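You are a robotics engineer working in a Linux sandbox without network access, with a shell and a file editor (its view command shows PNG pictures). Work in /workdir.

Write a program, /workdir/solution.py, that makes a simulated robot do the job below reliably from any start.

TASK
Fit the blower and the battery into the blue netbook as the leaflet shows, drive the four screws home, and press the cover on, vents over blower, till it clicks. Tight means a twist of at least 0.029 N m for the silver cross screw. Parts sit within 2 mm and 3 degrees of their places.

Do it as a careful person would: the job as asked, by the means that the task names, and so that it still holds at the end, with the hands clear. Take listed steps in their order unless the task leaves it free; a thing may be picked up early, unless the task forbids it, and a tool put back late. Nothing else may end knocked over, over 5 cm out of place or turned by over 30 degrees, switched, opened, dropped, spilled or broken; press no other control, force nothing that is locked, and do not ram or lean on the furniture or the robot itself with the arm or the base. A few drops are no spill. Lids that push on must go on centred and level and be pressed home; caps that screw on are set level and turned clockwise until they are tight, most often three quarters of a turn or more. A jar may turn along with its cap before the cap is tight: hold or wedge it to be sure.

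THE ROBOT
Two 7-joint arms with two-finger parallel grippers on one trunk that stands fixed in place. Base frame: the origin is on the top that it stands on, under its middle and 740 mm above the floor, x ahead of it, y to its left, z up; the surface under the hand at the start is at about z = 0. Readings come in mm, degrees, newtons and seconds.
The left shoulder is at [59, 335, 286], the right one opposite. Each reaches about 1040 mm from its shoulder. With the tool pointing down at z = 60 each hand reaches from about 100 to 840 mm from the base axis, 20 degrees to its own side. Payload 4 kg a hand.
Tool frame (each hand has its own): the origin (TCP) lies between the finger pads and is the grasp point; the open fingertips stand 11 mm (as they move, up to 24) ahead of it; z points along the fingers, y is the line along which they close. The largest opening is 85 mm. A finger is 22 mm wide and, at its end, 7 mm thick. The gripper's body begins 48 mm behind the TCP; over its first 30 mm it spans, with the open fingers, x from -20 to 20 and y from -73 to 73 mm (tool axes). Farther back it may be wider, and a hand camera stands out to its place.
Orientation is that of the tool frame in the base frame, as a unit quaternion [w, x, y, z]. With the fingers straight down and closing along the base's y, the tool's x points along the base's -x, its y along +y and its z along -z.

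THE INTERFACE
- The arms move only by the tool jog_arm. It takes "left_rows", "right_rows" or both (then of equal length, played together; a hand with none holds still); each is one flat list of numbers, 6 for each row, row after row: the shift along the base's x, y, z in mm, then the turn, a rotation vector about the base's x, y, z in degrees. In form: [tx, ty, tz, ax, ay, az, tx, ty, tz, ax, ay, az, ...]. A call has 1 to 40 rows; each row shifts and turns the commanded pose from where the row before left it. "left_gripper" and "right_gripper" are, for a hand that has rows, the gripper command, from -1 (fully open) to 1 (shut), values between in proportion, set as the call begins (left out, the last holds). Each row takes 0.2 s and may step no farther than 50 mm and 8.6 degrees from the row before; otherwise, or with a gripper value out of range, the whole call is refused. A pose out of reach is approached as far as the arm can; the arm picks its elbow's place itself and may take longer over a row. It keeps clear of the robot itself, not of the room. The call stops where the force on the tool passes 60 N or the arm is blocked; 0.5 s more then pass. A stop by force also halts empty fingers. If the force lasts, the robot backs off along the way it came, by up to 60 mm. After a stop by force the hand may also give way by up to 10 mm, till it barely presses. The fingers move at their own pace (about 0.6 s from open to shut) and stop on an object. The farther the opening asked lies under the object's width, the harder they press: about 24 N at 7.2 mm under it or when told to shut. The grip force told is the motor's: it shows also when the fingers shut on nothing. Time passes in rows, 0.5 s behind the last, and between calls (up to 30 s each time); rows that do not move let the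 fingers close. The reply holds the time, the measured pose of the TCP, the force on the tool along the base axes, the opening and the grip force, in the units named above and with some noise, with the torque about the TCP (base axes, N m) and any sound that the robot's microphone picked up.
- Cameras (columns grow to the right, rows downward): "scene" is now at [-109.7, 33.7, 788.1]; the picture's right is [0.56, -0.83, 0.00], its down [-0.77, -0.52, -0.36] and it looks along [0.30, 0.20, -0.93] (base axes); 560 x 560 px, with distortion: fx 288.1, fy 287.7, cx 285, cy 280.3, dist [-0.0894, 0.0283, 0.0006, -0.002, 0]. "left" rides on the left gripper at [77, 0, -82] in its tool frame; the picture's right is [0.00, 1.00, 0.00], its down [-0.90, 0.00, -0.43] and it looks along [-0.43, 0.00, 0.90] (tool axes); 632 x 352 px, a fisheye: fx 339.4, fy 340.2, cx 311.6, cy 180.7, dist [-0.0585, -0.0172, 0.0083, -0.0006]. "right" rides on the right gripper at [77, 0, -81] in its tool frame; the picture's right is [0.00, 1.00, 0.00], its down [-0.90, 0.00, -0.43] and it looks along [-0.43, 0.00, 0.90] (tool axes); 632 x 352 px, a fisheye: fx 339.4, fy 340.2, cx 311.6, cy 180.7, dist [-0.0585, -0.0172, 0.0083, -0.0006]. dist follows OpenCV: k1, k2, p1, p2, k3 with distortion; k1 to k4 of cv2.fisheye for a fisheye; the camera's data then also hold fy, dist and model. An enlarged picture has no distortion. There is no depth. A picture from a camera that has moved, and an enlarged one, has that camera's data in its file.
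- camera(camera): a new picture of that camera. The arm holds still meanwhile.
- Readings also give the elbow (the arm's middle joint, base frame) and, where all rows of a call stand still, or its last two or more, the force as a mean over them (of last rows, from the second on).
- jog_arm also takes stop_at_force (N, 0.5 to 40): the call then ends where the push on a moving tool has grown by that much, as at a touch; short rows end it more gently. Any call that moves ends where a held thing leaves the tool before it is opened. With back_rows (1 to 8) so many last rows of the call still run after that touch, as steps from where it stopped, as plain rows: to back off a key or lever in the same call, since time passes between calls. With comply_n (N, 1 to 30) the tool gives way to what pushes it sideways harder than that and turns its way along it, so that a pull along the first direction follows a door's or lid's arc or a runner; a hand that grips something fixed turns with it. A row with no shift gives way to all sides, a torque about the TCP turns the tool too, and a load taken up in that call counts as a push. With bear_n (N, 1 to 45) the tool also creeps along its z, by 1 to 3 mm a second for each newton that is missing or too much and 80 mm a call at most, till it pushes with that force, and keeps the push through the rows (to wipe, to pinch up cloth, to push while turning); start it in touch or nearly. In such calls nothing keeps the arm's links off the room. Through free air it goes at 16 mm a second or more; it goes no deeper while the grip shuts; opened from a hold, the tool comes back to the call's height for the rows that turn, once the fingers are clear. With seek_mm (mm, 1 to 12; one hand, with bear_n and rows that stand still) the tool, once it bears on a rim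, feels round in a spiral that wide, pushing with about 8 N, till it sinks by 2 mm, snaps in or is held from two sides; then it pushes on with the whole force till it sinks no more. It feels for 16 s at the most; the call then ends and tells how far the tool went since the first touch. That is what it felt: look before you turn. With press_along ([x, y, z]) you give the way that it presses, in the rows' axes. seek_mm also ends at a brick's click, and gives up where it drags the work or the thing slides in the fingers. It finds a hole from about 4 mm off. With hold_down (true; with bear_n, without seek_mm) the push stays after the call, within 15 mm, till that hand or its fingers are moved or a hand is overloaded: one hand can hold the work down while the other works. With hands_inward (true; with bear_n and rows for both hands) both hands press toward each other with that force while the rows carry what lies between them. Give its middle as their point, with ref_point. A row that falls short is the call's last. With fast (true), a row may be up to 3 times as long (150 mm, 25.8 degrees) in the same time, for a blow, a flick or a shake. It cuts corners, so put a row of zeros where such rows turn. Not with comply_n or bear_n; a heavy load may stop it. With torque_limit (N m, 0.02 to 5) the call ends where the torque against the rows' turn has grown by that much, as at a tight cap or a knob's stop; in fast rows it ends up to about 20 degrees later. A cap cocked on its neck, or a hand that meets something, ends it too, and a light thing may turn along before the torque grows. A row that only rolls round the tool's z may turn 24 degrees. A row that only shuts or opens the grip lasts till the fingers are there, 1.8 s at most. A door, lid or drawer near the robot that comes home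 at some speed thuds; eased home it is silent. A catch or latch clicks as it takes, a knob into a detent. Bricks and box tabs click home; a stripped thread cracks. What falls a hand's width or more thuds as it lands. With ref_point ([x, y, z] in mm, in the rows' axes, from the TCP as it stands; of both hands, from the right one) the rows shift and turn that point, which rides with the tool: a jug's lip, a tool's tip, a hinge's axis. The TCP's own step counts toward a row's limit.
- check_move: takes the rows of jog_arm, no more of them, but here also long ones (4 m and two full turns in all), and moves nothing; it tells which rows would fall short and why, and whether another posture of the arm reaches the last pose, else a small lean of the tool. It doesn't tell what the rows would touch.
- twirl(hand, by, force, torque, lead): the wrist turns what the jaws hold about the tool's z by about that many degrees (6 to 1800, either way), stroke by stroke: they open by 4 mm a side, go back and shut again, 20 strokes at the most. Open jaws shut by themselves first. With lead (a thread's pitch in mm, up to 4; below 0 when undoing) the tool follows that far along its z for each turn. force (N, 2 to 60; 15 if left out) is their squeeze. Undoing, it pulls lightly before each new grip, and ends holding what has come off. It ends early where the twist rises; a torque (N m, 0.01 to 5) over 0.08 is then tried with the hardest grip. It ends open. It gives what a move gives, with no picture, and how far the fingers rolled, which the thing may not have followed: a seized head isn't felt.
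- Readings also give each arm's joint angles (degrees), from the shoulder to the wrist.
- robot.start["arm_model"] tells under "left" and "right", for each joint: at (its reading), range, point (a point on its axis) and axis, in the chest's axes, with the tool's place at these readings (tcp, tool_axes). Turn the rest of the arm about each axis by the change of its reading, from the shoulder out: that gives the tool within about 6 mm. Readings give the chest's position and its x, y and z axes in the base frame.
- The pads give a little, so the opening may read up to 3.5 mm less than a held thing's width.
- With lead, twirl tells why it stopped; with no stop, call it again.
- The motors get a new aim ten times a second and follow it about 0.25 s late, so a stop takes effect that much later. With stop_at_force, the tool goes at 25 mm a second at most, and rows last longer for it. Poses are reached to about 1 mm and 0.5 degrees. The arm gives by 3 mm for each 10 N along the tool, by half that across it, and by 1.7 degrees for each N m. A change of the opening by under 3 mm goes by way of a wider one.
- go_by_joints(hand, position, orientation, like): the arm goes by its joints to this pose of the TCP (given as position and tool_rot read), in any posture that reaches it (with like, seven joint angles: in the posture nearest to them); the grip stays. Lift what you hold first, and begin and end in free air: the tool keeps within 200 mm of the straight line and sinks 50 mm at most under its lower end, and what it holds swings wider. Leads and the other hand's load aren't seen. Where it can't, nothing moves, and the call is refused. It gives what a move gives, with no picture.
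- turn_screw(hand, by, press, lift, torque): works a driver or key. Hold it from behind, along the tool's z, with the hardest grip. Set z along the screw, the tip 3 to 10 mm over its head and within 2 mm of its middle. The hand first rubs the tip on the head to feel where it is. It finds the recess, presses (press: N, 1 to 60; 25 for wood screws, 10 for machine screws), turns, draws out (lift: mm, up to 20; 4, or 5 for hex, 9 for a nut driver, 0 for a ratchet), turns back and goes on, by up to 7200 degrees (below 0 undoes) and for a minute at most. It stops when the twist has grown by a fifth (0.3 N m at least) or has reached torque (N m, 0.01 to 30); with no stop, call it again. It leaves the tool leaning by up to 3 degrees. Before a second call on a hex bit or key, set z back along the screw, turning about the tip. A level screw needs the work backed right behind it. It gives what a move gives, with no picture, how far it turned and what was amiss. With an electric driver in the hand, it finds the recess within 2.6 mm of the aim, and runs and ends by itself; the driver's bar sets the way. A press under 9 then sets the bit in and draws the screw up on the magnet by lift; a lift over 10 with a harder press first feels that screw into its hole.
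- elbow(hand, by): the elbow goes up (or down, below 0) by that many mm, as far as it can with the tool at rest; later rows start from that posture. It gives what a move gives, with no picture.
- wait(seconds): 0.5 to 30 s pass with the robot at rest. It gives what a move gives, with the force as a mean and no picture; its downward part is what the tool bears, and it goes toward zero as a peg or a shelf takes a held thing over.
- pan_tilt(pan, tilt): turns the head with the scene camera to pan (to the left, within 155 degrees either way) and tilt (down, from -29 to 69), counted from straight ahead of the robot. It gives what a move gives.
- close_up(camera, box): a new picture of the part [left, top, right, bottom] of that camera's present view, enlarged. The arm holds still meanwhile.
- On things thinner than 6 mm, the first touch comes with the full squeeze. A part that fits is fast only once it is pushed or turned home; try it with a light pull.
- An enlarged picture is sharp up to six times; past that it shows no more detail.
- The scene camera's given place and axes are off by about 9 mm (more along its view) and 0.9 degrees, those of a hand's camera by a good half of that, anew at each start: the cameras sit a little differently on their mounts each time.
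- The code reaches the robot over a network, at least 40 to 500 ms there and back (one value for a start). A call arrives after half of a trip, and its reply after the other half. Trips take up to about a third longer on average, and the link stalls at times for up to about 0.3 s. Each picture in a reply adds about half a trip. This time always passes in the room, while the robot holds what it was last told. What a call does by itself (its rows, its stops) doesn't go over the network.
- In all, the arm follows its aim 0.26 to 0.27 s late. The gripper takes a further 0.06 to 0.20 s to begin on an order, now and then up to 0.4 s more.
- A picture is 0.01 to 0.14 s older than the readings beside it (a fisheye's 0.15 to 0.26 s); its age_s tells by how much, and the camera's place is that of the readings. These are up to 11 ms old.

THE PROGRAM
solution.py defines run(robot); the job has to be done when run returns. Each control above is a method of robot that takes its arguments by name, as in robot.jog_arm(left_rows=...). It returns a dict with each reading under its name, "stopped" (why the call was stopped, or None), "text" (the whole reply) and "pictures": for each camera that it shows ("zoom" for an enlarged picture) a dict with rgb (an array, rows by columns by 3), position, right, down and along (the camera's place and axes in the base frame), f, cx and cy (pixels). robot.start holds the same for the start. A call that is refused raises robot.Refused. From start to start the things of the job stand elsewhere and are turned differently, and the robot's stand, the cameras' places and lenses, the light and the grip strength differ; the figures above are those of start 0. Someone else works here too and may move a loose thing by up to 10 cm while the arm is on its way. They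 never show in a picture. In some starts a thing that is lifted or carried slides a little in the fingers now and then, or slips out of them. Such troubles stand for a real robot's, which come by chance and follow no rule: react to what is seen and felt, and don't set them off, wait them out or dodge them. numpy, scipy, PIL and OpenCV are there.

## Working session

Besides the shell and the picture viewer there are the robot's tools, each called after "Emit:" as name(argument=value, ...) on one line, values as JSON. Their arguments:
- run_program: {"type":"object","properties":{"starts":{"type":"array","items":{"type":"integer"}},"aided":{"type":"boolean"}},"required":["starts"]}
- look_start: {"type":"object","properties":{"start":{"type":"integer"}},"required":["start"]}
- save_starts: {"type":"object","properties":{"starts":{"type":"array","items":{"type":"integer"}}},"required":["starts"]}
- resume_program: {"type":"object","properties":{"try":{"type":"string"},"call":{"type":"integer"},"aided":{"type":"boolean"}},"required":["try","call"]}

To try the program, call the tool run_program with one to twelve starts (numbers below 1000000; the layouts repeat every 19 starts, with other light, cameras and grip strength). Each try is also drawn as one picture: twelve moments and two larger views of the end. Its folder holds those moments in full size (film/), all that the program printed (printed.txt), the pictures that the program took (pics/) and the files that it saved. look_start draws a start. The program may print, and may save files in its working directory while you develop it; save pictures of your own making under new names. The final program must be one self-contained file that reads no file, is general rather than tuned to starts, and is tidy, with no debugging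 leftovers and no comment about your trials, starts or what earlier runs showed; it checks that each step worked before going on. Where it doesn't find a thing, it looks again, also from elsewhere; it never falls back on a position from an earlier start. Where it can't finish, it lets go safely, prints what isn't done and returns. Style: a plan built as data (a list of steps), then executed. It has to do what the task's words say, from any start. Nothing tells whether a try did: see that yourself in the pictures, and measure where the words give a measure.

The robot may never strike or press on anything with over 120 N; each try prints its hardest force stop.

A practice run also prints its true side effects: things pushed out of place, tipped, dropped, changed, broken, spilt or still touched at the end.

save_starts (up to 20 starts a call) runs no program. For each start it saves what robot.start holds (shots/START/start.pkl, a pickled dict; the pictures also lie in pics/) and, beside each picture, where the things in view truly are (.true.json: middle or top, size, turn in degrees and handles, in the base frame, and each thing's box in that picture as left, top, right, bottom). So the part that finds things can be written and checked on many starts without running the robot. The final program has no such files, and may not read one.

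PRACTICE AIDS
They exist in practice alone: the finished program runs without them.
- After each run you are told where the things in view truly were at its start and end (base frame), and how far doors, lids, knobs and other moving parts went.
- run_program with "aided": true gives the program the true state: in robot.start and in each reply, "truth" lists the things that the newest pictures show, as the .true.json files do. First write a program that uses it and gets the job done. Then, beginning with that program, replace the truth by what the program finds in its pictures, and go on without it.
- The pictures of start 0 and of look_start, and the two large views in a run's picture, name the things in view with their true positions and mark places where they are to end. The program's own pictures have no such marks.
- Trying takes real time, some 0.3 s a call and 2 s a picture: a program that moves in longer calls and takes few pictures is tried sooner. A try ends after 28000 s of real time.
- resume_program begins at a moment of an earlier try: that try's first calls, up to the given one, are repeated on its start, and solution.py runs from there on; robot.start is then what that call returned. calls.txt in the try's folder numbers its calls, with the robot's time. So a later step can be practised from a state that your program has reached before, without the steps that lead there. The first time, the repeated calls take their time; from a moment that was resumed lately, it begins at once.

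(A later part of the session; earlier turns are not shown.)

```bash
cd /workdir; cat src/j_fitting.py src/k_plan.py
```

```text
# ---------------------------------------------------------------- the steps of the job

PRESS, TWIST, HOVER = 6, 0.07, 16
BARE_FLOOR = (((-110, -42), (-108, -78)), ((-75, -10), (-45, -10)), ((75, -10), (45, -10)), ((110, -42), (108, -78)))
COVER_PRESSES = (0, 0, 22), (0, 45, 30), (0, -45, 30), (90, -10, 30), (-90, -10, 30), (0, 0, 40)
Driving = namedtuple("Driving", "stance stroke score")


class Fitter(Handler):
    """Does the steps. `tight` are the holes whose screws are home; `trouble` is what has last gone wrong."""

    def __init__(self, robot):
        super().__init__(robot)
        self.tight, self.trouble, self.reachable, self.pressed = set(), None, False, False

    # -- making room

    def in_reach(self, shift):
        """Could the hands fit the battery and drive all screws with ease, were the netbook so much farther away?"""
        battery, netbook, hands = self.battery, self.netbook.pose @ flat(0, shift), self.hands.values()
        return (any(self.placing(hand, battery, battery.shape, holds.poses[0], holds.width, netbook @ SEATS["battery"]).score > 20
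                    for hand in hands for holds in battery.shape.holds if not holds.spare)
                and all(any(self.driving(hand, netbook @ flat(*hole, HEAD_HOME), inverse(DRIVER_HOLD)).score > -7 for hand in hands)
                        for hole in HOLES))

    def make_reachable(self):
        """Draw a netbook that lies too close to a shoulder a little way off, with the fingertips inside its far wall."""
        shift = next(filter(self.in_reach, (0, 20, 25)), 30)
        if shift:
            self.locate(self.netbook)
            self.poke([self.netbook.pose @ hold((8, 80, 17.5), yaw, 0, 0) for yaw in (0, 180)], self.netbook, 25)
            if self.hand.touch(25, 4, step=3):
                raise Trouble("the fingers don't get into the netbook")
        self.reachable = True
        if shift:
            away = np.r_[self.netbook.pose[:3, 1], 0, 0, 0]
            self.hand.jog([away * (shift + 11) / 20] * 20, stop_at_force=30)
            self.hand.jog([-2 * away] * 2)
            self.hand.lift(30)
            self.note(self.netbook, self.netbook.pose @ flat(0, shift))
            self.locate(self.netbook)

    def strays(self):
        """The loose screws that have fallen over, are not on the table or can't be gripped; the highest first."""
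        return sorted((screw for screw in self.screws if screw.shape.fallen or screw.pose[2, 3] > 3 or screw.missed),
                      key=lambda screw: -screw.pose[2, 3])

    def stand_stray(self):
        """Stand a stray screw on the table."""
        screw, hole = self.strays()[0], self.hole(1, SCREW_SET)
        if screw.missed:
            return self.make_way(screw)
        self.locate_screw(screw)
        if screw not in self.strays() or self.accept(screw):
            return
        places = list(itertools.islice(filter(lambda place: self.best_grasp(screw, hole, were=(SCREW_STANDS, place)),
                                              self.free_places(screw, turns=(0,))), 4))
        if not places:
            raise OutOfReach("there is no free place for a screw")
        handy = [place for place in places if self.best_grasp(screw, place)]
        if not handy and self.push_out(screw):
            return
        if not handy and not self.best_grasp(screw, None, shifting=True):
            return self.make_way(screw)
        place, *_ = handy or places
        self.pick(screw, place)
        self.set_down(place)

    def accept(self, screw):
        """Count a screw as set if it stands in a hole of the fitted battery. True if it does."""
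        for index in range(len(HOLES)) if self.battery.seat is not None and screw.shape is SCREW_STANDS else ():
            if apart(screw.pose, self.hole(index, 0)) < 1.2:
                self.forget(screw)
                self.heights[index] = HEAD_SET
        return screw not in self.screws

    def make_way(self, screw):
        """Take away the part that keeps the fingers from a screw; before the battery, the screws that stand in it."""
        place = screw.pose[:3, 3]
        part = min((self.blower, self.battery, self.cover), key=lambda part: part.body.distance(place))
        if part.body.distance(place) > 25 or place[2] > part.middle[2] - 4 or part is self.battery and self.tight:
            self.dismiss(screw)
        elif part is self.battery and self.heights:
            self.unset_screw(min(self.heights))
        else:
            self.move_aside(part, self.netbook.pose @ SEATS[part.name])
            screw.missed = False

    def unset_screw(self, index):
        """Take a screw out of the hole in which it has been stood: a little turn in and a longer one back free it."""
        self.locate(self.netbook)
        place, leans = self.hole(index, SCREW_SET), np.arange(-8, 9, 2)
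        tools = place @ np.array([holds_all_round(6, lean, 7) for lean in leans])
        costs = np.repeat(3 * np.abs(leans), tools.shape[1])
        target = self.poke(tools.reshape(-1, 4, 4), self.battery, 25, costs, opening=15, stroke=90)
        hand = self.hand
        for _ in range(0 if hand.touch(20, 4, step=3) else 3):
            hand.settle(target, 0.8)
            hand.roll(-45, place)
            hand.fingers(0)
            hand.roll(-45, place, torque_limit=0.1)
            hand.roll(90, place, torque_limit=0.2)
            if hand.opening > 5 and not hand.jog([[0, 0, 1, 0, 0, 0]] * 6, stop_at_force=3)["stopped"]:
                del self.heights[index]
                self.lift_off(self.note_screw(SCREW_STANDS, place), SCREW_STANDS, inverse(target) @ place)
                return self.put_away()
            hand.fingers(15)
        raise Trouble("a screw doesn't come out of its hole")

    # -- the parts

    def bring(self, part):
        """Hold the part over its place, with both it and the netbook measured. Gives the place."""
        seat = SEATS[part.name]
        self.pick(part, self.netbook.pose @ seat)
        for _ in range(3):
            self.carry(self.netbook.pose @ seat)
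            view = self.check_grip()
            if part is self.cover or self.track_netbook(view):
                return self.netbook.pose @ seat
            self.locate(self.netbook)
        raise Trouble(f"the netbook doesn't show under the {part.name}")

    def press(self, force):
        self.hand.jog([[0] * 6] * 5, bear_n=force, press_along=[0, 0, -1])
        self.hand.nudge(self.hand.pose)

    def sits(self, part):
        """Measure whether the part is in its place, and note it."""
        part.seat = None
        view = self.locate(part)
        if part is not self.cover and not self.track_netbook(view):
            self.locate(self.netbook)
        seat = inverse(self.netbook.pose) @ part.pose
        error = inverse(SEATS[part.name]) @ seat
        slack = 4 if part is self.cover and self.clicked() else 1
        if length(error[:2, 3]) < 1.5 * slack and error[2, 3] < 1.3 * slack and length(turn_of(error)) < 2 * slack:
            self.note(part, part.pose, seat)
        return part.seat is not None

    def check_seated(self, part):
        if not self.sits(part):
            raise Trouble(f"the {part.name} doesn't sit in its place")

    def fit_part(self, part):
        """Put the blower or the battery into its bay."""
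        if not self.ease_in(self.bring(part), 10, 3, 1.5, 0.7):
            raise Trouble(f"the {part.name} doesn't go into its bay")
        self.press(8)
        self.release()
        self.check_seated(part)

    # -- setting screws

    def set_screw(self, index):
        """Stand the nearest loose screw in a hole."""
        screw = min(self.screws, key=lambda screw: apart(screw.pose, self.hole(index, 0)))
        self.pick(screw, self.hole(index, SCREW_SET))
        hand = self.hand
        self.carry(self.hole(index, SCREW_SET))
        if not self.track_netbook(hand.look(apply(hand.pose, (0, 0, 40)), 110)):
            self.locate(self.netbook)
            self.carry(self.hole(index, SCREW_SET))
        beside = flat(*3.7 * hand.pose[:2, 1]) @ self.hole(index, TAB_TOP)
        self.shift_held((0, 0, -self.feel(beside, 6, 2, below=5)))
        hand.lift(2)
        head = apply(self.held_pose, (0, 0, SCREW.level))
        seen = screw_heads([hand.look(head, 14, at_load=True)], head, 4, self.held_pose[2, 3])
        if seen and seen[0].ring > 0.6:
            self.shift_held((seen[0].pose - self.held_pose)[:3, 3])
        if not self.ease_in(self.hole(index, SCREW_SET), 5.2, 2, 1.5, 0.8):
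            raise Trouble("the screw doesn't find its hole")
        self.release()
        self.forget(screw)
        self.heights[index] = HEAD_SET
        self.check_hole(index)

    def check_hole(self, index):
        """See that a screw stands in this hole."""
        for last_try in (False, True):
            head = self.hole(index, self.heights[index])
            self.face(head[:3, 3], 170, 12 * last_try)
            seen = screw_heads([self.hand.look(head[:3, 3], 17)], head[:3, 3], 5, head[2, 3] - SCREW.level)
            if seen and seen[0].ring > 0.68 and seen[0].cross > 0.15 and apart(seen[0].pose, head) < 1.5 + last_try:
                return
            if not last_try:
                self.locate(self.netbook)
        del self.heights[index]
        self.suspect(head)
        raise Trouble("the screw doesn't stand in its hole")

    # -- driving screws

    def driver_fallen(self):
        """Does the driver lie somewhere, or lean in its foot?"""
        return self.driver.shape.fallen or self.driver_stowed and tilt_of(self.driver_seat) > 1

    def retrieve_driver(self):
        """Stand the driver upright in its foot. If it lies nowhere, it may still be there."""
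        try:
            self.sight(self.driver)
        except Unseen:
            self.driver.shape, self.driver_stowed = DRIVER_STANDS, True
            return self.check_foot(doubtful=True)
        if not self.best_grasp(self.driver, None, shifting=True) and self.push_out(self.driver):
            return
        self.pick(self.driver, flat(*self.foot.pose[:2, 3], DRIVER_REST), shifting=self.driver_stowed)
        self.stow_driver()

    def driving(self, hand, tip, grip):
        """The stance at the start of each stroke, and its length. The driver leans a little where the arm needs that."""
        best = Driving(None, 0, UNFIT / 2)
        for cost, lean, stroke in sorted((4 * lean + 12 * (stroke < 180), lean, stroke)
                                         for lean in range(0, 9, 2) for stroke in (180, 90)):
            if best.score > 28 - cost:
                break
            options = itertools.product(range(0, 360, 30 if lean else 360), range(0, 360, 15))
            stance = hand.stance([tip @ flat(yaw=way) @ frame(turn=(lean, 0, 0)) @ flat(yaw=yaw) @ inverse(grip)
                                  for way, yaw in options], FLATS, cost, rise=20, stroke=stroke, spindle=grip)
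            best = max(best, Driving(stance, stroke, stance.score), key=lambda driving: driving.score)
        return best

    def driver_askew(self):
        """Has the driver slid or swung so far in the fingers that it needs a new grip?"""
        grip = DRIVER_HOLD @ self.held.grip
        return tilt_of(grip) > 7 or length(apply(grip, DRIVER_HOLD[:3, 3]) - DRIVER_HOLD[:3, 3]) > 9

    def take_driver(self, index):
        """Have the driver, well gripped, in a hand that can drive this screw."""
        home, tip = flat(*self.foot.pose[:2, 3], DRIVER_REST), self.hole(index, HEAD_HOME)
        scores = {hand: self.driving(hand, tip, inverse(DRIVER_HOLD)).score + 12 * bool(len(hand.load))
                  for hand in self.hands.values() if self.best_grasp(self.driver, home, hands=[hand], were=(DRIVER_STANDS, home))}
        hand = max(scores, key=scores.get, default=None)
        if hand is None or scores[hand] < UNFIT / 4:
            raise OutOfReach("no hand can reach both the screwdriver and the screw")
        if self.held and (hand is not self.hand or self.driver_askew()
                          or self.driving(hand, tip, self.held.grip).stance is None):
            self.stow_driver()
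        if not self.held:
            self.pick(self.driver, home, hands=[hand])

    def gauge_driver(self, index, axis):
        """Find the driver's tip: by a picture, and by a touch on the netbook's floor beside the screw."""
        hand = self.hand
        floors = [flat(*apply(self.netbook.pose, (*spot, FLOOR))) @ axis for spot in BARE_FLOOR[index]]
        postures, spare = hand.linkage.solve(np.array(floors) @ inverse(self.held.grip), hand.posture[2])
        floor = floors[np.argmax(np.minimum(spare, 12) + np.minimum(hand.clearance(postures, FLATS), 15))]
        hand.lift(max(12, 44 - self.held_pose[2, 3]))
        self.hold_at(flat(z=34) @ floor, 2)
        self.check_driver()
        self.hold_at(flat(z=34) @ floor, 1)
        hand.touch(24, 2, step=2)
        hand.lift(3)
        if hand.touch(self.held_pose[2, 3] - FLOOR + 8, 2, step=0.6):
            self.shift_held((0, 0, FLOOR - self.held_pose[2, 3]))
        hand.lift(32)
        if not self.check_driver():
            raise Trouble("the screwdriver doesn't show in the fingers")

    def aim_at_screw(self, head):
        """From one picture: how the driver sits in the fingers, and where the screw's head is now.

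        None if the driver has slid.
        """
        before, view = self.held_pose, self.check_driver(3)
        if view is None or apart(before, self.held_pose) > 2.5:
            return None
        seen = screw_heads([view], head, 4, head[2] - SCREW.level)
        if not seen or seen[0].ring < 0.55:
            raise Trouble("the screw is not under the screwdriver")
        return np.r_[seen[0].pose[:2, 3], head[2]]

    def drive_screw(self, index):
        """Turn the screw in, stroke by stroke, till it is down and has stopped two strokes by its twist.

        When a stroke ends at a height that doesn't fit, the driver may have slid and is gauged anew.
        """
        if not self.held:
            self.check_hole(index)
        self.take_driver(index)
        hand = self.hand
        for _ in range(2):
            stance, stroke, _ = self.driving(hand, self.hole(index, HEAD_HOME), self.held.grip)
            if stance is None:
                raise Trouble("the screw can't be reached as the screwdriver is held")
            hand.approach(stance, 22)
            if self.track_netbook(hand.look(apply(hand.pose, (0, 0, 70)), 110)):
                break
            self.locate(self.netbook)
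        axis = frame(turn=turn_of(stance.pose @ self.held.grip))
        head, stops, gauged = self.hole(index, self.heights[index])[:3, 3], 0, False
        for _ in range(4500 // stroke):
            fresh = not gauged
            if fresh:
                self.gauge_driver(index, axis)
            if self.driver_askew():
                raise Trouble("the screwdriver has slid in the fingers")
            hover = flat(*head) @ axis @ flat(z=HOVER) @ inverse(self.held.grip)
            if abs(hand.posture[2]) > 30:
                hand.approach(Stance(hover, stance.posture, 0), 15)
            hand.settle(hover, 3)
            aim = self.aim_at_screw(head)
            gauged = aim is not None
            if gauged:
                head = aim
                top, tight = self.stroke(flat(*head) @ axis, stroke)
                gauged = -1.2 < top - head[2] < 0.9 and (top < HEAD_HOME + 1.2 or not tight)
                if gauged or fresh:
                    self.heights[index] = head[2] = np.clip(top, HEAD_HOME, HEAD_SET)
                stops = stops + 1 if tight and gauged else 0
            if stops == 2:
                self.tight.add(index)
                return hand.lift(12)
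            hand.roll((yaw_of(inverse(self.held_pose) @ axis) + 90) % 360 - 90, self.held_pose)
        raise Trouble("the screw doesn't get tight")

    def stroke(self, head, angle):
        """Set the bit on the head, turn it and lift it. Gives the head's height, and whether the twist rose."""
        hand = self.hand
        hand.settle(head @ flat(z=2.5) @ inverse(self.held.grip), 1)
        reply = hand.roll(-angle, self.held_pose, [[0] * 6] * 3, bear_n=PRESS, torque_limit=TWIST, comply_n=2)
        top = self.held_pose[2, 3] + RECESS
        if top < HEAD_HOME + 1.2 or reply["stopped"]:
            self.draw_out()
        hand.nudge(flat(*(max(top, head[2, 3]) + HOVER - self.held_pose[2, 3]) * head[:3, 2]) @ hand.pose)
        return top, "torque" in (reply["stopped"] or "")

    def draw_out(self):
        """Take the twist off the bit and lift it out of the head, so that the netbook doesn't come along."""
        up = [*self.held_pose[:3, 2], 0, 0, 0]
        for back in (2, 2, -2, 4):
            self.hand.roll(back, self.held_pose, [up])
            if not self.hand.jog([up] * 7, stop_at_force=4)["stopped"]:
                return

    # -- the cover

    def clicked(self):
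        """Has the cover been heard to snap on, and not to pop off since?"""
        return self.link.heard.rfind("snap") > self.link.heard.rfind("pop")

    def take_cover_off(self):
        self.move_aside(self.cover, self.netbook.pose @ SEATS["cover"])

    def lay_cover(self):
        """Lay the cover on the netbook and press it down while it is held."""
        if self.netbook.body.distance(self.cover.shape.balls(self.cover.pose)[:, :3] * (1, 1, 0.3)).min() < 0:
            if self.sits(self.cover):
                return
            self.take_cover_off()
        self.check_seated(self.blower)
        self.link.heard = ""
        if not self.ease_in(self.bring(self.cover), 12, 3, 3.5, 1) and not self.clicked():
            raise Trouble("the cover doesn't go down")
        for force in (8, 14, 22):
            if not self.clicked():
                self.press(force)
        self.release()
        self.check_seated(self.cover)

    def press_cover(self):
        """Press the cover home in its middle, and round about till it has clicked for good; or else take it off again."""
        for *spot, force in COVER_PRESSES:
            with contextlib.suppress(OutOfReach):
                self.poke([self.cover.pose @ hold((*spot, 6), yaw, lean, 0) for yaw in range(0, 360, 30) for lean in (0, 10)],
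                          self.cover, 15)
                self.hand.touch(22, 4)
                self.press(force)
                self.hand.lift(30)
                self.pressed = self.clicked()
                if self.pressed:
                    return
        self.take_cover_off()

    # -- when a step has gone wrong

    def recover(self):
        """Take stock of what the hand holds, raise it clear and empty it."""
        had_driver = self.holds(self.driver)
        if self.held and not len(self.hand.load):
            self.note_slip()
        if self.holds(self.cover) and self.clicked():
            self.release()
        if self.hand and self.hand.pose[2, 3] < 160:
            with contextlib.suppress(Stuck):
                if not self.held:
                    self.hand.fingers(min(self.hand.opening + 9, 85))
                self.hand.lift(35)
        if self.held:
            self.put_away()
        elif had_driver and self.driver_stowed:
            self.check_foot(doubtful=True)
        self.trouble = None

    def give_up(self):
        """Put down what is held, if need be just anywhere, and take the hands away."""
        with contextlib.suppress(Trouble):
            self.recover()
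        with contextlib.suppress(Trouble):
            if self.held and len(self.hand.load):
                self.set_down(self.free_place(self.held.thing, lambda place: self.stance_for(place).score > -20))
        with contextlib.suppress(Trouble):
            self.park()


# ---------------------------------------------------------------- the plan

# The first step that isn't done is always the next one, so a mishap leads back to the steps that mend it.
Step = namedtuple("Step", "words done action tries")


def make_plan(fitter):
    def fitted(part):
        return lambda: part.seat is not None

    holes = range(len(HOLES))
    return [
        Step("raise the hand clear and empty it", lambda: not fitter.trouble, fitter.recover, 100),
        Step("look at the table", lambda: fitter.looked, fitter.look_round, 3),
        Step("pick up the fallen screwdriver", lambda: not fitter.driver_fallen(), fitter.retrieve_driver, 20),
        Step("look for a missing screw", fitter.leads_followed, fitter.follow_leads, 30),
        Step("stand stray screws on the table", lambda: not fitter.strays(), fitter.stand_stray, 45),
        Step("bring the netbook within reach", lambda: fitter.reachable, fitter.make_reachable, 3),
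        Step("fit the blower", fitted(fitter.blower), partial(fitter.fit_part, fitter.blower), 10),
        Step("fit the battery", fitted(fitter.battery), partial(fitter.fit_part, fitter.battery), 10),
        Step("find the screws", lambda: fitter.screws or len(fitter.heights) == len(holes), fitter.plan_search, 3),
        *[Step(f"stand a screw in hole {index + 1}", partial(contains, fitter.heights, index),
               partial(fitter.set_screw, index), 12) for index in holes],
        *[Step(f"drive the screw in hole {index + 1} home", partial(contains, fitter.tight, index),
               partial(fitter.drive_screw, index), 16) for index in holes],
        Step("put the screwdriver back", lambda: fitter.driver_stowed, fitter.stow_driver, 5),
        Step("lay the cover on", fitted(fitter.cover), fitter.lay_cover, 8),
        Step("press the cover till it clicks", lambda: fitter.pressed and fitter.clicked(), fitter.press_cover, 4),
        Step("take the hands away", fitter.parked, fitter.park, 4)]


def execute(plan, fitter):
    """Work till every step is done, or till trying leads nowhere. Gives what has last gone wrong in that case."""
    runs, failures_in_a_row, last = Counter(), 0, "a step had no effect"
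    while step := next((step for step in plan if not step.done()), None):
        runs[step.words] += 1
        if runs[step.words] > step.tries or failures_in_a_row > 5:
            return last
        try:
            step.action()
            failures_in_a_row = 0
        except Exception as trouble:
            fitter.trouble = last = f"{step.words}: {trouble}"
            failures_in_a_row += 1
    return None


def run(robot):
    fitter = Fitter(robot)
    plan = make_plan(fitter)
    trouble = execute(plan, fitter)
    if trouble is None:
        print("All steps are done.")
        return
    fitter.give_up()
    print(f"Stopped ({trouble}). Not done: " + "; ".join(step.words for step in plan if not step.done()) + ".")
```

```bash
cd /workdir; cat dev/v.py; cat dev/hooks.py; grep -n "def check_foot" -B1 -A50 src/h_bench.py
```

```text
import sys,pickle,glob,numpy as np,cv2,time
from PIL import Image,ImageDraw
for f in sorted(glob.glob('/workdir/src/[a-y]_*.py')): exec(compile(open(f).read(),f,'exec'))
np.set_printoptions(precision=2,suppress=True,linewidth=170)
def qpose(p,q):
    T=np.eye(4); T[:3,:3]=Rotation.from_quat([q[1],q[2],q[3],q[0]]).as_matrix(); T[:3,3]=p; return T
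MOUNT={'left':np.zeros(6),'right':np.zeros(6),'scene':np.zeros(6)}
def oldview(p):
    if p['cam']=='scene':
        c=np.eye(4); c[:3,3]=p['position']; return View(p,c,MOUNT['scene'])
    T=qpose(p['tcp'],p['quat']); v=View(p,T@flat(77.2,0,-81.4),MOUNT[p['cam']]); v.tool=T; return v
def load(r): return pickle.load(open(f'/workdir/runs/{r}_start3/log.pkl','rb'))
def overlay(view,model,pose,size=None,reach=0.8,text=''):
    im=(255*(view.rgb/255)**0.7); im[view.clear==0]*=(1,0.6,0.6); k=2
    I=Image.fromarray(im.astype(np.uint8)).resize((im.shape[1]*k,)*2,Image.BICUBIC); d=ImageDraw.Draw(I)
    if model is not None:
      m=match_edges(model,pose,view,reach)
      for u,f,o in zip(view.pixels(apply(pose,m.points)),m.found,m.offsets):
        x,y=(u+0.5)*k; d.ellipse([x-2,y-2,x+2,y+2],fill=(0,255,0) if f and abs(o)<1 else (255,0,0))
    if size: I=I.resize((size,size),Image.LANCZOS)
    ImageDraw.Draw(I).text((3,3),text,fill=(255,255,0))
    return I
def sheet(ims,n,path='/tmp/a.png'):
    w,h=ims[0].size; W=Image.new('RGB',(w*n,h*((len(ims)+n-1)//n)))
    for k,I in enumerate(ims): W.paste(I,((k%n)*w,(k//n)*h))
    W.save(path)
def show(T): return np.r_[T[:3,3],yaw_of(T),tilt_of(T)]
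class Lazy:
    def __init__(s,L,mounts): s.L,s.mounts=L,mounts
    def __len__(s): return len(s.L)
    def __getitem__(s,i):
        if isinstance(i,slice): return [s[k] for k in range(len(s.L))[i]]
        d=s.L[i]; v=View.__new__(View); v.__dict__.update(d); v.index=i
        v.rgb=cv2.imdecode(np.frombuffer(d['rgb'],np.uint8),1).astype(np.float32); v.clear=cv2.imdecode(np.frombuffer(d['clear'],np.uint8),0)
        if s.mounts is not None: v.mount=s.mounts[d['cam']]
        return v
import os
def stream(path):
    f=open(path,'rb'); out=[]
    try:
        while f.peek(1): out.append(pickle.load(f))
    except Exception: pass
    return out
def loadlog(run,mounts=None):
    d=glob.glob(f'/workdir/runs/{run}')[0]
    L,C=(stream(d+'/pics.bin'),stream(d+'/calls.bin')) if os.path.exists(d+'/pics.bin') else pickle.load(open(d+'/log.pkl','rb')); return Lazy(L,mounts),C
def truth_of(V,name):
    T=[]
    for v in V:
        for t in v.truth or []:
            if t['name']==name and not any(np.linalg.norm(np.subtract(t['centre'],u['centre']))<3 for u in T): T.append(t)
    return T

# ======== development hooks ========
import pickle as _pk, time as _time, traceback as _tb, os as _os, sys as _sys
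LOG=[]; TAG=['']; TRUTH=[None]; CALLS=[]; WALL={}; FIT=[None]
_T0=_time.time(); _PICS=open('pics.bin','wb')
_look=Camera.look
def _logged(self,point,radius,at_load=False):
    v=_look(self,point,radius,at_load)
    if v is not None:
        d=dict(rgb=cv2.imencode('.png',v.rgb.astype(np.uint8))[1].tobytes(),f=v.f,centre=v.centre,carrier=v.carrier,aim=v.aim,mount=v.mount.copy(),
               clear=cv2.imencode('.png',v.clear)[1].tobytes(),cam=self.name,t=self.link.now['t'],point=np.array(point,float),radius=radius,
               tag=TAG[0]+':'+'<'.join(_sys._getframe(i).f_code.co_name for i in (2,3,4)),truth=TRUTH[0],call=len(CALLS))
        if self.name!='scene':
            d.update(tool=self.pose,opening=self.opening)
            if FIT[0] and FIT[0].held: d['held']=(FIT[0].held.thing.name,FIT[0].held.grip)
        _pk.dump(d,_PICS); _PICS.flush(); LOG.append(None); v.index=len(LOG)-1
    return v
Camera.look=_logged
_call=Link.call; _SEEN={}; _CALLS=open('calls.bin','wb')
def _called(self,control,**a):
    t=_time.time()
    try: r=_call(self,control,**a)
    except Stuck as e:
        say('   !! REFUSED',control,str(e)[-70:],*([a['hand'],'from',np.round(self.now[a['hand']+'_joint angles']).tolist(),'to',np.round(a['like']).tolist(),np.round(a['position']).tolist()] if control=='go_by_joints' else [])); raise
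    w=WALL.setdefault(control,[0,0]); w[0]+=1; w[1]+=_time.time()-t
    if r.get('truth'):
        TRUTH[0]=r['truth']
        for t in r['truth']:
            seen=_SEEN.setdefault(t['name'],[]); c=np.array(t['centre'])
            if not any(length(c-o)<3 and abs(t.get('tilt',0)-tl)<8 for o,tl in seen):
                if len(CALLS)>45 and not (FIT[0].held and FIT[0].held.thing.name.split()[0] in t['name'] and length(FIT[0].held_pose[:2,3]-c[:2])<25): say('   TRUE',t['name'],t['centre'],t['yaw'],t.get('tilt'),'(first)' if not seen else '')
                seen.append((c,t.get('tilt',0)))
    CALLS.append((control,{k:np.array(v) if isinstance(v,np.ndarray) else v for k,v in a.items()},{k:v for k,v in r.items() if k not in('pictures','truth','arm_model')},TAG[0])); _pk.dump(CALLS[-1],_CALLS); _CALLS.flush(); CALLS[-1]=None
    for l in r['text'].splitlines():
        if any(k in l for k in('heard','leant','left the tool','blocked')): say('   !!',control,l[:150])
    return r
Link.call=_called
_OUT=open('trace.txt','w',buffering=1)
def say(*a): print(f'[{len(CALLS)} p{len(LOG)} t{CALLS and FIT[0].link.now["t"] or 0:.0f}]',*a,file=_OUT)
def show(T): return np.round(np.r_[T[:3,3],yaw_of(T),tilt_of(T)],1).tolist()
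def brief(x):
    if isinstance(x,Fit): return f'Fit({show(x.pose)} {x.score:.2f} {x.shown:.2f})'
    if isinstance(x,Sighting): return f'Head({show(x.pose)[:3]} {x.ring:.2f} {x.cross:.2f})'
    if isinstance(x,Grasp): return f'Grasp({x.hand.side} {show(x.hold@inverse(DOWN))} {x.posture.round().tolist()} {x.score:.0f})'
    if isinstance(x,Driving): return f'Driving({brief(x.stance)} {x.stroke})'
    if isinstance(x,Stance) and x.posture is None: return 'Stance(None)'
    if isinstance(x,Stance): return f'Stance({show(x.pose@inverse(DOWN))} {None if x.posture is None else x.posture.round().tolist()} {x.score:.0f})'
    if isinstance(x,(Thing,)): return x.name
    if isinstance(x,Shape): return str(shape_name(x))
    if isinstance(x,Hand): return x.side
    if isinstance(x,View): return f'p{x.index}'
    if isinstance(x,Model): return [k for k,v in globals().items() if v is x][0]
    if isinstance(x,np.ndarray): return str(show(x)) if x.shape==(4,4) else str(np.round(x,1).tolist())
    if isinstance(x,(list,tuple)): return '['+' '.join(brief(y) for y in x[:6])+']'
    if isinstance(x,(float,np.floating)): return f'{x:.2f}'
    return str(x)
_depth=[0]
def watch(owner,name,args=9,inner=False):
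    f=owner[name] if isinstance(owner,dict) else getattr(owner,name)
    def g(*a,**k):
        quiet=_depth[0]>0; _depth[0]+=not inner
        try: r=f(*a,**k)
        finally: _depth[0]-=not inner
        b=a if isinstance(owner,dict) else a[1:]
        if not quiet: say(' ',name,*[brief(x) for x in b[:args]],'->',brief(r))
        return r
    if isinstance(owner,dict): owner[name]=g
    else: setattr(owner,name,g)
for _n,_k in (('search',2),('fit_lying',2),('measure',2),('screw_heads',0),('specks',0),('fallen_driver',0),('standing_driver',0)): watch(globals(),_n,_k)
for _n,_k in (('best_grasp',1),('driving',2),('free_place',1),('screws_in',3)): watch(Fitter,_n,_k)
for _n,_k in (('feel',2),('take',1),('hold',2),('sits',1),('lower_fingers',2),('make_way',1),('unset_screw',1),('accept',1),('push_out',1)): watch(Fitter,_n,_k,True)
_jog=Hand.jog
def _jogged(self,rows,**o):
    r=_jog(self,rows,**o)
    if 'bear_n' in o or self.side+'_gripper' in o or (o.get('stop_at_force')==4 and r['stopped']):
        h=FIT[0].held
        say('  jog',{k:v for k,v in o.items() if k!='ref_point'},show(FIT[0].held_pose if h else self.pose),'j3,7',self.posture[[2,6]].round().tolist(),'open',self.opening,r[self.side+'_contact_force'],r[self.side+'_torque'],(r['stopped'] or '')[:60])
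    return r
Hand.jog=_jogged
_cmd=Hand.command
def _cmded(self,control,**a):
    r=_cmd(self,control,**a)
    if control=='turn_screw':
        h=FIT[0].held; say('  turn',a['by'],'->',r.get('turned'),r['stopped'],show(FIT[0].held_pose),self.posture.round().tolist(),'open',self.opening)
    return r
Hand.command=_cmded

SHAPES={k:v for k,v in list(globals().items()) if isinstance(v,Shape)}
def shape_name(x): return next((k for k,v in SHAPES.items() if v is x),None)
def snapshot(f):
    return dict(call=len(CALLS),start={k:v for k,v in _START[0].items() if k!='truth'},room={k:[tuple(b) if isinstance(b,Box) else dict(taken=np.packbits(b.taken),tall=np.packbits(b.tall),shape=b.taken.shape) for b in v] for k,v in f.room.items()},
        mounts={k:c.mount.copy() for k,c in {**f.hands,'scene':f.head}.items()},cal={k:h.calibrated for k,h in f.hands.items()},
        things={t.name:(t.pose,t.seat,t.home,shape_name(t.shape)) for t in f.things+f.screws},hand=f.hand and f.hand.side,
        held=f.held and (f.held.thing.name,f.held.grip,len(f.hand.load)),leads=[(l.__name__,p) for l,p in f.leads],heard=f.link.heard,
        plain=_pk.loads(_pk.dumps({k:v for k,v in f.__dict__.items() if isinstance(v,(bool,int,float,set,str)) or k in('heights','no_screws','misses','driver_seat')})))
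_START=[None]
def _unbox(b):
    if not isinstance(b,dict): return Box(*b)
    t=Terrain.__new__(Terrain); un=lambda a:np.unpackbits(a)[:np.prod(b['shape'])].reshape(b['shape'])>0
    t.chart=Chart([],Terrain.LOW,Terrain.HIGH,0,Terrain.SCALE); t.tall=un(b['tall']); t.mark(un(b['taken'])); return t
def restore(robot,S,now=None):
    now=now or robot.start; robot.start=S['start']; f=_Fitter(robot); f.link.now=now
    f.room.clear(); f.room.update({k.replace('foot',"screwdriver's foot") if k=='foot' else k:[_unbox(b) for b in v] for k,v in S['room'].items()})
    for k,c in {**f.hands,'scene':f.head}.items(): c.mount[:]=S['mounts'][k]
    for k,h in f.hands.items(): h.calibrated=S['cal'][k]
    by={t.name:t for t in f.things}; by['foot']=f.foot
    for n,v in S['things'].items():
        if n not in by: by[n]=Thing(n,SCREW_STANDS); f.screws.append(by[n])
        t=by[n]; t.pose,t.seat=v[:2]
        if len(v)>2: t.home=v[2]; t.shape=SHAPES.get(v[3],t.shape)
    for n,p in S.get('screws',()): t=Thing(n,SCREW_STANDS); t.pose=p; f.screws.append(t)
    f.numbers=itertools.count(50); f.hand=f.hands.get(S['hand']); f.__dict__.update(S['plain'])
    if 'leads' not in S: f.heights={}; f.looked=True; del f.__dict__['clicked']
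    f.leads=[(getattr(f,n),p) for n,p in S.get('leads',())]; f.link.heard=S.get('heard','')
    if S['held']:
        f.hold(by[S['held'][0]],S['held'][1])
        if len(S['held'])>2 and not S['held'][2]: f.hand.load=NO_LOAD
    return f
STATES={}
_STATES=open('states.bin','wb')
def _stream(path):
    f=open(path,'rb')
    while f.peek(1): yield _pk.load(f)
_make_plan=make_plan; _run=run; _Fitter=Fitter
RESUME=None; SKIP=(); LIMIT=999
class Halt(BaseException): pass
def make_plan(f):
    FIT[0]=f
    def wrap(step):
        def action():
            n=len(STATES)
            if n>=LIMIT: raise Halt()
            TAG[0]=str(n); _pk.dump(snapshot(f),_STATES); _STATES.flush(); STATES[n]=None; say('STEP',n,step.words,'| screws',[(shape_name(s.shape)[6:8],*show(s.pose)[:3]) for s in f.screws],{k:round(float(v),1) for k,v in f.heights.items()})
            try: return step.action()
            except Exception as e:
                say('TROUBLE' if isinstance(e,Trouble) else 'CRASH',repr(e),'at',' < '.join(x.name for x in _tb.extract_tb(e.__traceback__)[::-1] if x.name not in('g','action')))
                if not isinstance(e,Trouble): say(_tb.format_exc())
                raise
        return step._replace(action=action)
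    return [wrap(s) for s in _make_plan(f) if not any(w in s.words for w in SKIP)]
def run(robot):
    global Fitter
    TRUTH[0]=robot.start.get('truth'); _START[0]=robot.start
    if RESUME:
        _p=f'/workdir/runs/{RESUME[0]}/states'; S=(list(_stream(_p+'.bin')) if _os.path.exists(_p+'.bin') else _pk.load(open(_p+'.pkl','rb')))[RESUME[1]]; _START[0]=S['start']; f=restore(robot,S); Fitter=lambda robot: f
    try: _run(robot)
    except Halt: say('HALT')
    except Exception as e:
        say('CRASH',_tb.format_exc()); print('CRASH',repr(e)[:100])
    finally:
        say('END wall',round(_time.time()-_T0),'cpu',round(_time.process_time()),'MB',__import__('resource').getrusage(0).ru_maxrss//1024,{k:(n,round(t)) for k,(n,t) in WALL.items()})
257-
258:    def check_foot(self, doubtful=False):
259-        """Measure the foot and see that the screwdriver stands in it; if in doubt, also how. Gives the picture."""
260-        view = self.locate(self.foot)
261-        neck = apply(self.foot.pose, corners((-3, 0, 3), (-3, 0, 3), range(31, 62, 2)))
262-        if doubtful or is_handle(view.sample(neck[None])[0]).mean() < 0.05:
263-            self.face(apply(self.foot.pose, (0, 0, DRIVER_REST + DRIVER.level + 5)), 210)
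264-            seat = standing_driver(self.hand.look(self.foot.middle, 150), self.foot.pose)
265-            if seat is None:
266-                self.lose_driver(self.foot.pose)
267-                raise Trouble("the screwdriver is not in its foot")
268-            self.driver_seat = seat
269-            self.note(self.foot, self.foot.pose)
270-        return view
271-
272-    def lose_driver(self, pose):
273-        self.driver.shape, self.driver_stowed = DRIVER_LIES, False
274-        self.note(self.driver, flat(*pose[:2, 3]))
275-
276-    # -- seeing screws
277-
278-    def note_screw(self, shape, pose):
279-        """The loose screw at this pose, be it known or new."""
280-        screw = next((screw for screw in self.screws if apart(screw.pose, pose) < 7), None)
281-        if screw is None:
282-            screw = Thing(f"screw {next(self.numbers)}", shape)
283-            self.screws.append(screw)
284-        screw.shape = shape
285-        self.note(screw, pose)
286-        return screw
287-
288-    def forget(self, screw):
289-        self.screws.remove(screw)
290-        self.room.pop(screw.name, None)
291-
292-    def dismiss(self, screw):
293-        """What was taken for a screw is none, or is gone."""
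294-        self.forget(screw)
295-        self.no_screws.append(screw.pose)
296-
297-    def may_be_screw(self, pose):
298-        taken = self.no_screws + [self.hole(index, 0) for index in self.heights]
299-        return all(apart(pose, other) > 5 for other in taken)
300-
301-    def note_specks(self, views, low, high):
302-        for own in by_camera(views):
303-            for pose in (flat(*spot) for spot in specks(own, low, high, self.known_boxes())):
304-                if self.may_be_screw(pose) and all(apart(pose, screw.pose) > 18 for screw in self.screws):
305-                    self.note_screw(SCREW_STANDS, pose)
306-
307-    def resting(self, view, pose, level):
308-        """Where a screw rests that shows at this pose, with its top `level` over that."""
```

```bash
cd /workdir; cat src/g_things.py; sed -n 1,130p src/h_bench.py
```

```text
# ---------------------------------------------------------------- the things of the job, and how they are held

SEATS = {"blower": flat(-85, 43.7, 10), "battery": flat(0, -50, 10), "cover": flat(0, 0, 19)}
MAT_SPANS = (-165, 165), (-115, 115), (-1, 2)
FLOOR, TAB_TOP = 10.0, 18.2
SCREW_SET, HEAD_SET, HEAD_HOME, RECESS = 15.0, 27.0, 22.0, 3.0
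FLATS, EDGES = 21.2, 22.85

# Where the upright screw and screwdriver are in the axes of the lying ones.
SCREW_LAID, DRIVER_LAID = frame((-5.8, 0, 1.55), (0, 75, 0)), frame((-64, 0, 10.6), (0, 90, 0))


def hold(point, yaw, lean, width, by_corner=False):
    """The tool's pose in a thing's axes: fingertips no lower than `point`, leaning about the closing line."""
    along = np.clip(lean, -9.5, 9.5) * by_corner
    lift = (11 - abs(along)) * np.sin(np.radians(abs(lean)))
    return flat(*point, yaw) @ DOWN @ frame((0, 0, -lift), (0, lean, 0)) @ frame((along, 0, -fingertips(width)))


class Holds(namedtuple("Holds", "cost width poses spare turned", defaults=(False, None))):
    """Tool poses that grip a thing across the same width and come to the same.

    `spare` ones only serve to shift it. `turned` is the shape in which it is then put down, and the tool's pose in that.
    """

    def serve(self, shifting):
        return self.spare or not self.turned if shifting else not self.spare


def holds_from_above(point, yaw, width, leans, most=-1, by_corner=False, cost=0):
    """Holds from both sides and at several leans. Those that lean more than `most` are spare."""
    return [Holds(cost + 0.4 * abs(lean), width, [hold(point, yaw + way, lean, width, by_corner)], abs(lean) > most)
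            for lean in leans for way in (0, 180)]


def holds_all_round(height, lean, width, aside=0.0):
    return [hold((0, 0, height), yaw, lean, width, True) @ flat(aside) for yaw in range(0, 360, 15)]


def cramped_holds(along, roll, aside):
    """Holds on the lying screwdriver from one side, drawn back so that the lower finger clears the table."""
    axis = flat(z=DRIVER_LAID[2, 3])
    moved = axis @ frame(turn=(roll, 0, 0)) @ flat(0, aside, 0.3 * abs(roll)) @ inverse(axis)
    return [holds._replace(poses=[moved @ holds.poses[0]])
            for holds in holds_from_above((along, 0, 1), 0, FLATS, (0,), cost=15 + 0.2 * abs(roll))]


def righting_hold(cost, width, pose, upright, laid):
    """A slanting hold on a lying thing, with which it can be stood up."""
    return Holds(cost, width, [pose], turned=(upright, inverse(laid) @ pose))


def finger_points(opening, inward=0.0):
    """Points on the ends of both fingers, in tool axes. The fingers are about to shut by `inward`."""
    across = np.linspace(-11, 11, 12)
    zones = [(across, (0, 2, 4, 6.5), (0,)), ((-11, 11), (0, 2.5, 5, 7.5), range(2, 17, 2)), (across, (9, 12), (14,)),
             (across * (1.14 if inward > 2 else 1), np.linspace(0, -inward, 4), (0,))]
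    return np.vstack([corners(along, np.outer((-1, 1), np.add(opening / 2, outward)).ravel(), np.subtract(fingertips(opening), back))
                      for along, outward, back in zones])


def blade(yaw, lean, roll, opening):
    """A tool pose with the middle of one finger's lowest edge at the origin. The roll raises the other finger."""
    tool = flat(yaw=yaw) @ DOWN @ frame(turn=(roll, 0, 0)) @ frame(turn=(0, lean, 0))
    ends = apply(tool, corners((0, -11, 11), np.multiply((-1, 1), opening / 2 + 3.5), (fingertips(opening),)))
    return flat(*-ends[ends[:, 2].round(2).argmin()]) @ tool


# Tool poses, each with its cost, that push a thing along x. They are aimed at the point `at` in the thing's axes.
Pushers = namedtuple("Pushers", "at opening poses costs")


def screw_pushers(at):
    """The corner of one finger, which gets into narrow places."""
    options = corners(range(0, 360, 90), (0, 20, -20, 45, -45), (15, -15), (0, 2, -2, 4, -4))
    return Pushers(at, 70, np.array([flat(0, aside) @ blade(*turns, 70) for *turns, aside in options]),
                   np.abs(options) @ (0, 0.05, 0, 1.5))


class Shape:
    """A way in which a thing rests. `bodies` are the spans of boxes that fill it.

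    To take it, the fingers open `room` wider than it and lift it by `rise`.
    """

    def __init__(self, model, bodies, holds=(), room=14.0, rise=30.0, fallen=False, pushers=None):
        self.model, self.bodies, self.holds = model, bodies, sorted(holds, key=lambda holds: holds.cost)
        self.room, self.rise, self.fallen, self.pushers = room, rise, fallen, pushers

    def blocks(self, pose):
        return [box(pose, *spans) for spans in self.bodies]

    def balls(self, pose):
        """Balls that fill the shape at this pose."""
        balls = []
        for block in self.blocks(pose):
            radius = block.half.min()
            stations = [np.linspace(radius - half, half - radius, int((half - radius) / 11) + 2 - (half == radius))
                        for half in block.half]
            balls += [(*centre, radius) for centre in apply(block.pose, corners(*stations))]
        return np.array(balls)


SCREW_STANDS = Shape(
    SCREW, [((-3.5, 3.5), (-3.5, 3.5), (0, 12))],
    [Holds(0.4 * abs(lean), 7, holds_all_round(6, lean, 7)) for lean in range(-30, 31, 10)],
    room=8, rise=25, pushers=screw_pushers((0, 0, 0)))

SCREW_LIES = Shape(
    LYING_SCREW, [((-0.5, 6.5), (-3.5, 3.5), (0, 7)), ((-6, 0), (-2, 2), (0.3, 4.3))],
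    [*[righting_hold(abs(lean - 55), 7, hold((2.3 + 0.35 * (55 - lean), 0, 0.3), 0, lean, 7, True), SCREW_STANDS, SCREW_LAID)
       for lean in (55, 52, 58, 49)],
     *holds_from_above((3, 0, 0.3), 0, 7, (0, -25, 25, -45, 45), by_corner=True),
     *holds_from_above((0.5, 0, 0.3), 90, 12.4, (0, -25, 25, -45, 45), by_corner=True, cost=5),
     *[holds for way in (-1, 1) for holds in
       holds_from_above((3 + 8.5 * way, 0, 0.3), 0, 7, (0,), cost=3)
       + holds_from_above((1.5, 0, 0.3), 25 * way, 7, (0,), cost=4)
       + holds_from_above((0.5, 8.5 * way, 0.3), 90, 12.4, (0,), cost=8)]],
    room=8, rise=25, fallen=True, pushers=screw_pushers((3, 0, 0)))

SCREW_ON_ITS_HEAD = Shape(
    SCREW, SCREW_STANDS.bodies,
    [Holds(2 * height, width, holds_all_round(height, 0, width, 7.5), True, (SCREW_LIES, hold((3, 0, 0.3), 180, 55, 7, True)))
     for height, width in ((0.6, 7), (6.5, 5))],
    room=8, rise=25, fallen=True, pushers=SCREW_STANDS.pushers)

DRIVER_HOLD = hold((0, 0, 81.6), 0, 0, 21)
DRIVER_STANDS = Shape(
    DRIVER, [((-8, 8), (-8, 8), (34, 128)), ((-3, 3), (-3, 3), (0, 34))],
    [Holds(0, FLATS, holds_all_round(81.6, 0, 21)), *holds_from_above((0, 0, 81.6), 0, FLATS, (-30, -15, 15, 30))],
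    rise=58)

DRIVER_LIES = Shape(
    LYING_DRIVER, [((-31, 67), (-10, 10), (0, 20)), ((-64, -31), (-3, 3), (7, 13))],
    [*[righting_hold(0.3 * abs(lean - 48), FLATS, hold((16, 0, 1), 0, lean, FLATS), DRIVER_STANDS, DRIVER_LAID)
       for lean in (58, 48, 38, 25, 12, 0)],
     *holds_from_above((16, 0, 1), 0, FLATS, range(-30, 31, 15)),
     *[holds for way in corners((16, 45), (-20, -10, 0, 10, 20), (-3.5, 3.5)) for holds in cramped_holds(*way)]],
    room=10, rise=58, fallen=True,
    pushers=Pushers((25, 0, 0), 0, np.array([hold((0, 0, 0), yaw, 0, 0) for yaw in range(0, 360, 15)]), 0))


class Thing:
    """A thing on the table. `base` is the height that it is first looked for at, `home` where it was first taken from.

    `weight` is in newtons. A screw is `sure` once it has been seen from close by, and `missed` if no grip took it.
    """

    def __init__(self, name, shape, base=0.0, weight=0.0):
        self.name, self.shape, self.base, self.weight = name, shape, base, weight
        self.pose = self.seat = self.home = None
        self.sure, self.missed, self.pushes = False, False, 0

    @property
    def model(self):
        return self.shape.model

    @property
    def middle(self):
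        return apply(self.pose, (0, 0, self.model.level))

    @property
    def body(self):
        return self.shape.blocks(self.pose)[0]


def things_of_the_job():
    leans = range(-40, 41, 10)
    return [
        Thing("netbook", Shape(NETBOOK, [((-141, 141), (-96, 96), (0, 27))])),
        Thing("blower", Shape(BLOWER, [((-36, 36), (-28, 28), (0, 9))],
                              holds_from_above((0, 19, 2.5), 90, 49, range(-40, 41, 8), 16)
                              + holds_from_above((0, 0.2, 2.5), 0, 55.5, range(-16, 17, 8)))),
        Thing("battery", Shape(BATTERY, [((-114, 114), (-26, 40), (0, 10))],
                               holds_from_above((0, 0, 1), 0, 52, leans, 20)
                               + [holds for u in (-28, 28) for holds in holds_from_above((u, 0, 1), 0, 52, (0, -20, 20), cost=8)]),
              base=12, weight=2),
        Thing("cover", Shape(COVER, [((-140, 140), (-95, 95), (0, 14))],
                             [holds for v in STRIPS for holds in holds_from_above((0, v, 6.8), 0, 10, leans, 20)]),
              base=16, weight=1),
        Thing("screwdriver's foot", Shape(FOOT, [((-30, 30), (-30, 30), (0, 6)), ((-11, 11), (-11, 11), (0, 39))])),
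        Thing("screwdriver", DRIVER_STANDS, weight=0.6)]


# ---------------------------------------------------------------- knowing where things are

WORK_LOW, WORK_HIGH = (-60, -620), (540, 950)
TILE = 65


class Unseen(Trouble):
    """A thing has been looked for in vain."""


class Bench:
    """The robot at its table, and what it knows of the things there.

    `screws` are the loose ones; `heights` has the head's height for each hole with a screw in it.
    `leads` are searches, each with its place, that may turn up a missing screw.
    """

    def __init__(self, robot):
        self.link, self.hands = Link(robot), {}
        self.room = {"table": [box(flat(), (-2000, 2000), (-2000, 2000), (-100, 0))], "trunk": TRUNK}
        for side in ("right", "left"):
            self.hands[side] = Hand(self.link, side, self.hands, self.room)
        self.head = Head(self.link, "scene", self.hands)
        self.things = things_of_the_job()
        self.netbook, self.blower, self.battery, self.cover, self.foot, self.driver = self.things
        self.screws, self.heights, self.leads, self.no_screws, self.numbers = [], {}, [], [], itertools.count(1)
        self.overview, self.viewpoints = [], [(0, 0), (30, 20), (-30, -15)] * 3
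        self.hand, self.looked = None, False
        self.driver_stowed, self.driver_seat = True, flat(z=DRIVER_REST)

    def note(self, thing, pose, seat=None):
        """Remember where a thing is. `seat` is its pose in the netbook, once it is fitted there."""
        if thing is self.netbook:
            pose = flat(*pose[:2, 3], 0, yaw_of(pose))
        if thing.name in self.room and apart(thing.pose, pose) > 20:
            self.vacate(thing)
        thing.pose, thing.seat = pose, seat
        self.room[thing.name] = thing.shape.blocks(pose)
        if thing is self.foot and self.driver_stowed:
            self.note(self.driver, flat(*pose[:2, 3]) @ self.driver_seat)
        if thing is self.netbook:
            for part in self.things:
                if part.seat is not None:
                    self.note(part, pose @ part.seat, part.seat)

    def vacate(self, thing):
        """The thing has left its place. The stand that it may have lain on is still there."""
        if thing.base and thing.home is None:
            self.terrain.add(thing.body.corners())
        del self.room[thing.name]

    @property
    def terrain(self):
        return self.room["clutter"][0]

    def resting_things(self):
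        return [thing for thing in self.things + self.screws if thing.name in self.room]

    def known_boxes(self):
        """Boxes round the things that are known, without the screws but with the netbook's mat."""
        return [box(self.netbook.pose, *MAT_SPANS)] + [
            block for thing in self.things for block in self.room.get(thing.name, ())]

    def relief(self, points, without=()):
        """The height of what lies at these places."""
        local = apply(inverse(self.netbook.pose), points)[..., :2]
        tops = MAT_SPANS[2][1] * np.all(np.abs(local) < (MAT_SPANS[0][1], MAT_SPANS[1][1]), -1)
        for thing in self.resting_things():
            if thing not in without:
                own = apply(inverse(thing.pose), points)
                tops = np.maximum(tops, thing.model.heights(own) + (points - own)[..., 2])
        for index, hole in enumerate(HOLES):
            tops = np.where(length(local - hole) < 3, self.heights.get(index, SCREW_SET), tops)
        return tops

    def hole(self, index, height):
        """The middle of a standoff; once the battery is in, midway between that and the middle of its tab."""
        middle = apply(self.netbook.pose, (*HOLES[index], 0))
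        if self.battery.seat is not None:
            middle = (middle + apply(self.battery.pose, (*TABS[index], 0))) / 2
        return flat(*middle[:2], height)

    # -- the two arms

    def park(self):
        """Both arms out of the way. One may have to wait for the other."""
        for hand in self.hands.values():
            with contextlib.suppress(Trouble):
                hand.park()
        for hand in self.hands.values():
            hand.park()

    def parked(self):
        return all(hand.parked for hand in self.hands.values())

    def other(self, hand):
        return next(other for other in self.hands.values() if other is not hand)

    def use(self, hand):
        """Let this hand work, with the other one parked."""
        if len(self.other(hand).load):
            raise OutOfReach("the hand that holds something can't get there")
        self.other(hand).park()
        self.hand = hand
        if not hand.calibrated:
            self.calibrate(hand)

    def face(self, point, distance, slant=0):
        """Bring the working hand's camera to face the point, or else the other hand's."""
        try:
            self.use(self.hand)
            self.hand.face(point, distance, slant)
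        except OutOfReach:
            self.use(self.other(self.hand))
            self.hand.face(point, distance, slant)

    def calibrate(self, hand):
        """Learn how the hand's camera sits on its mount, from views of the netbook with the wrist rolled."""
        for _ in range(3):
            views, way = [], -1 if hand.posture[6] < 0 else 1
            for distance, slant, roll in ((200, 20, 120), (290, 0, 40), (190, 25, -40), (230, -15, -120)):
                hand.face(self.netbook.middle, distance, slant, roll=way * roll)
                if not views:
                    self.spot(self.netbook, [hand.look(self.netbook.middle, 290)], 130)
                views.append(self.hide_parts(hand.look(self.netbook.middle, 190)))
            middle = self.netbook.middle[:2]
            fits = [search(NETBOOK, [view], middle - 30, middle + 30, 0) for view in views]
            seen = [fit.pose if fit else self.netbook.pose for fit in fits]
```

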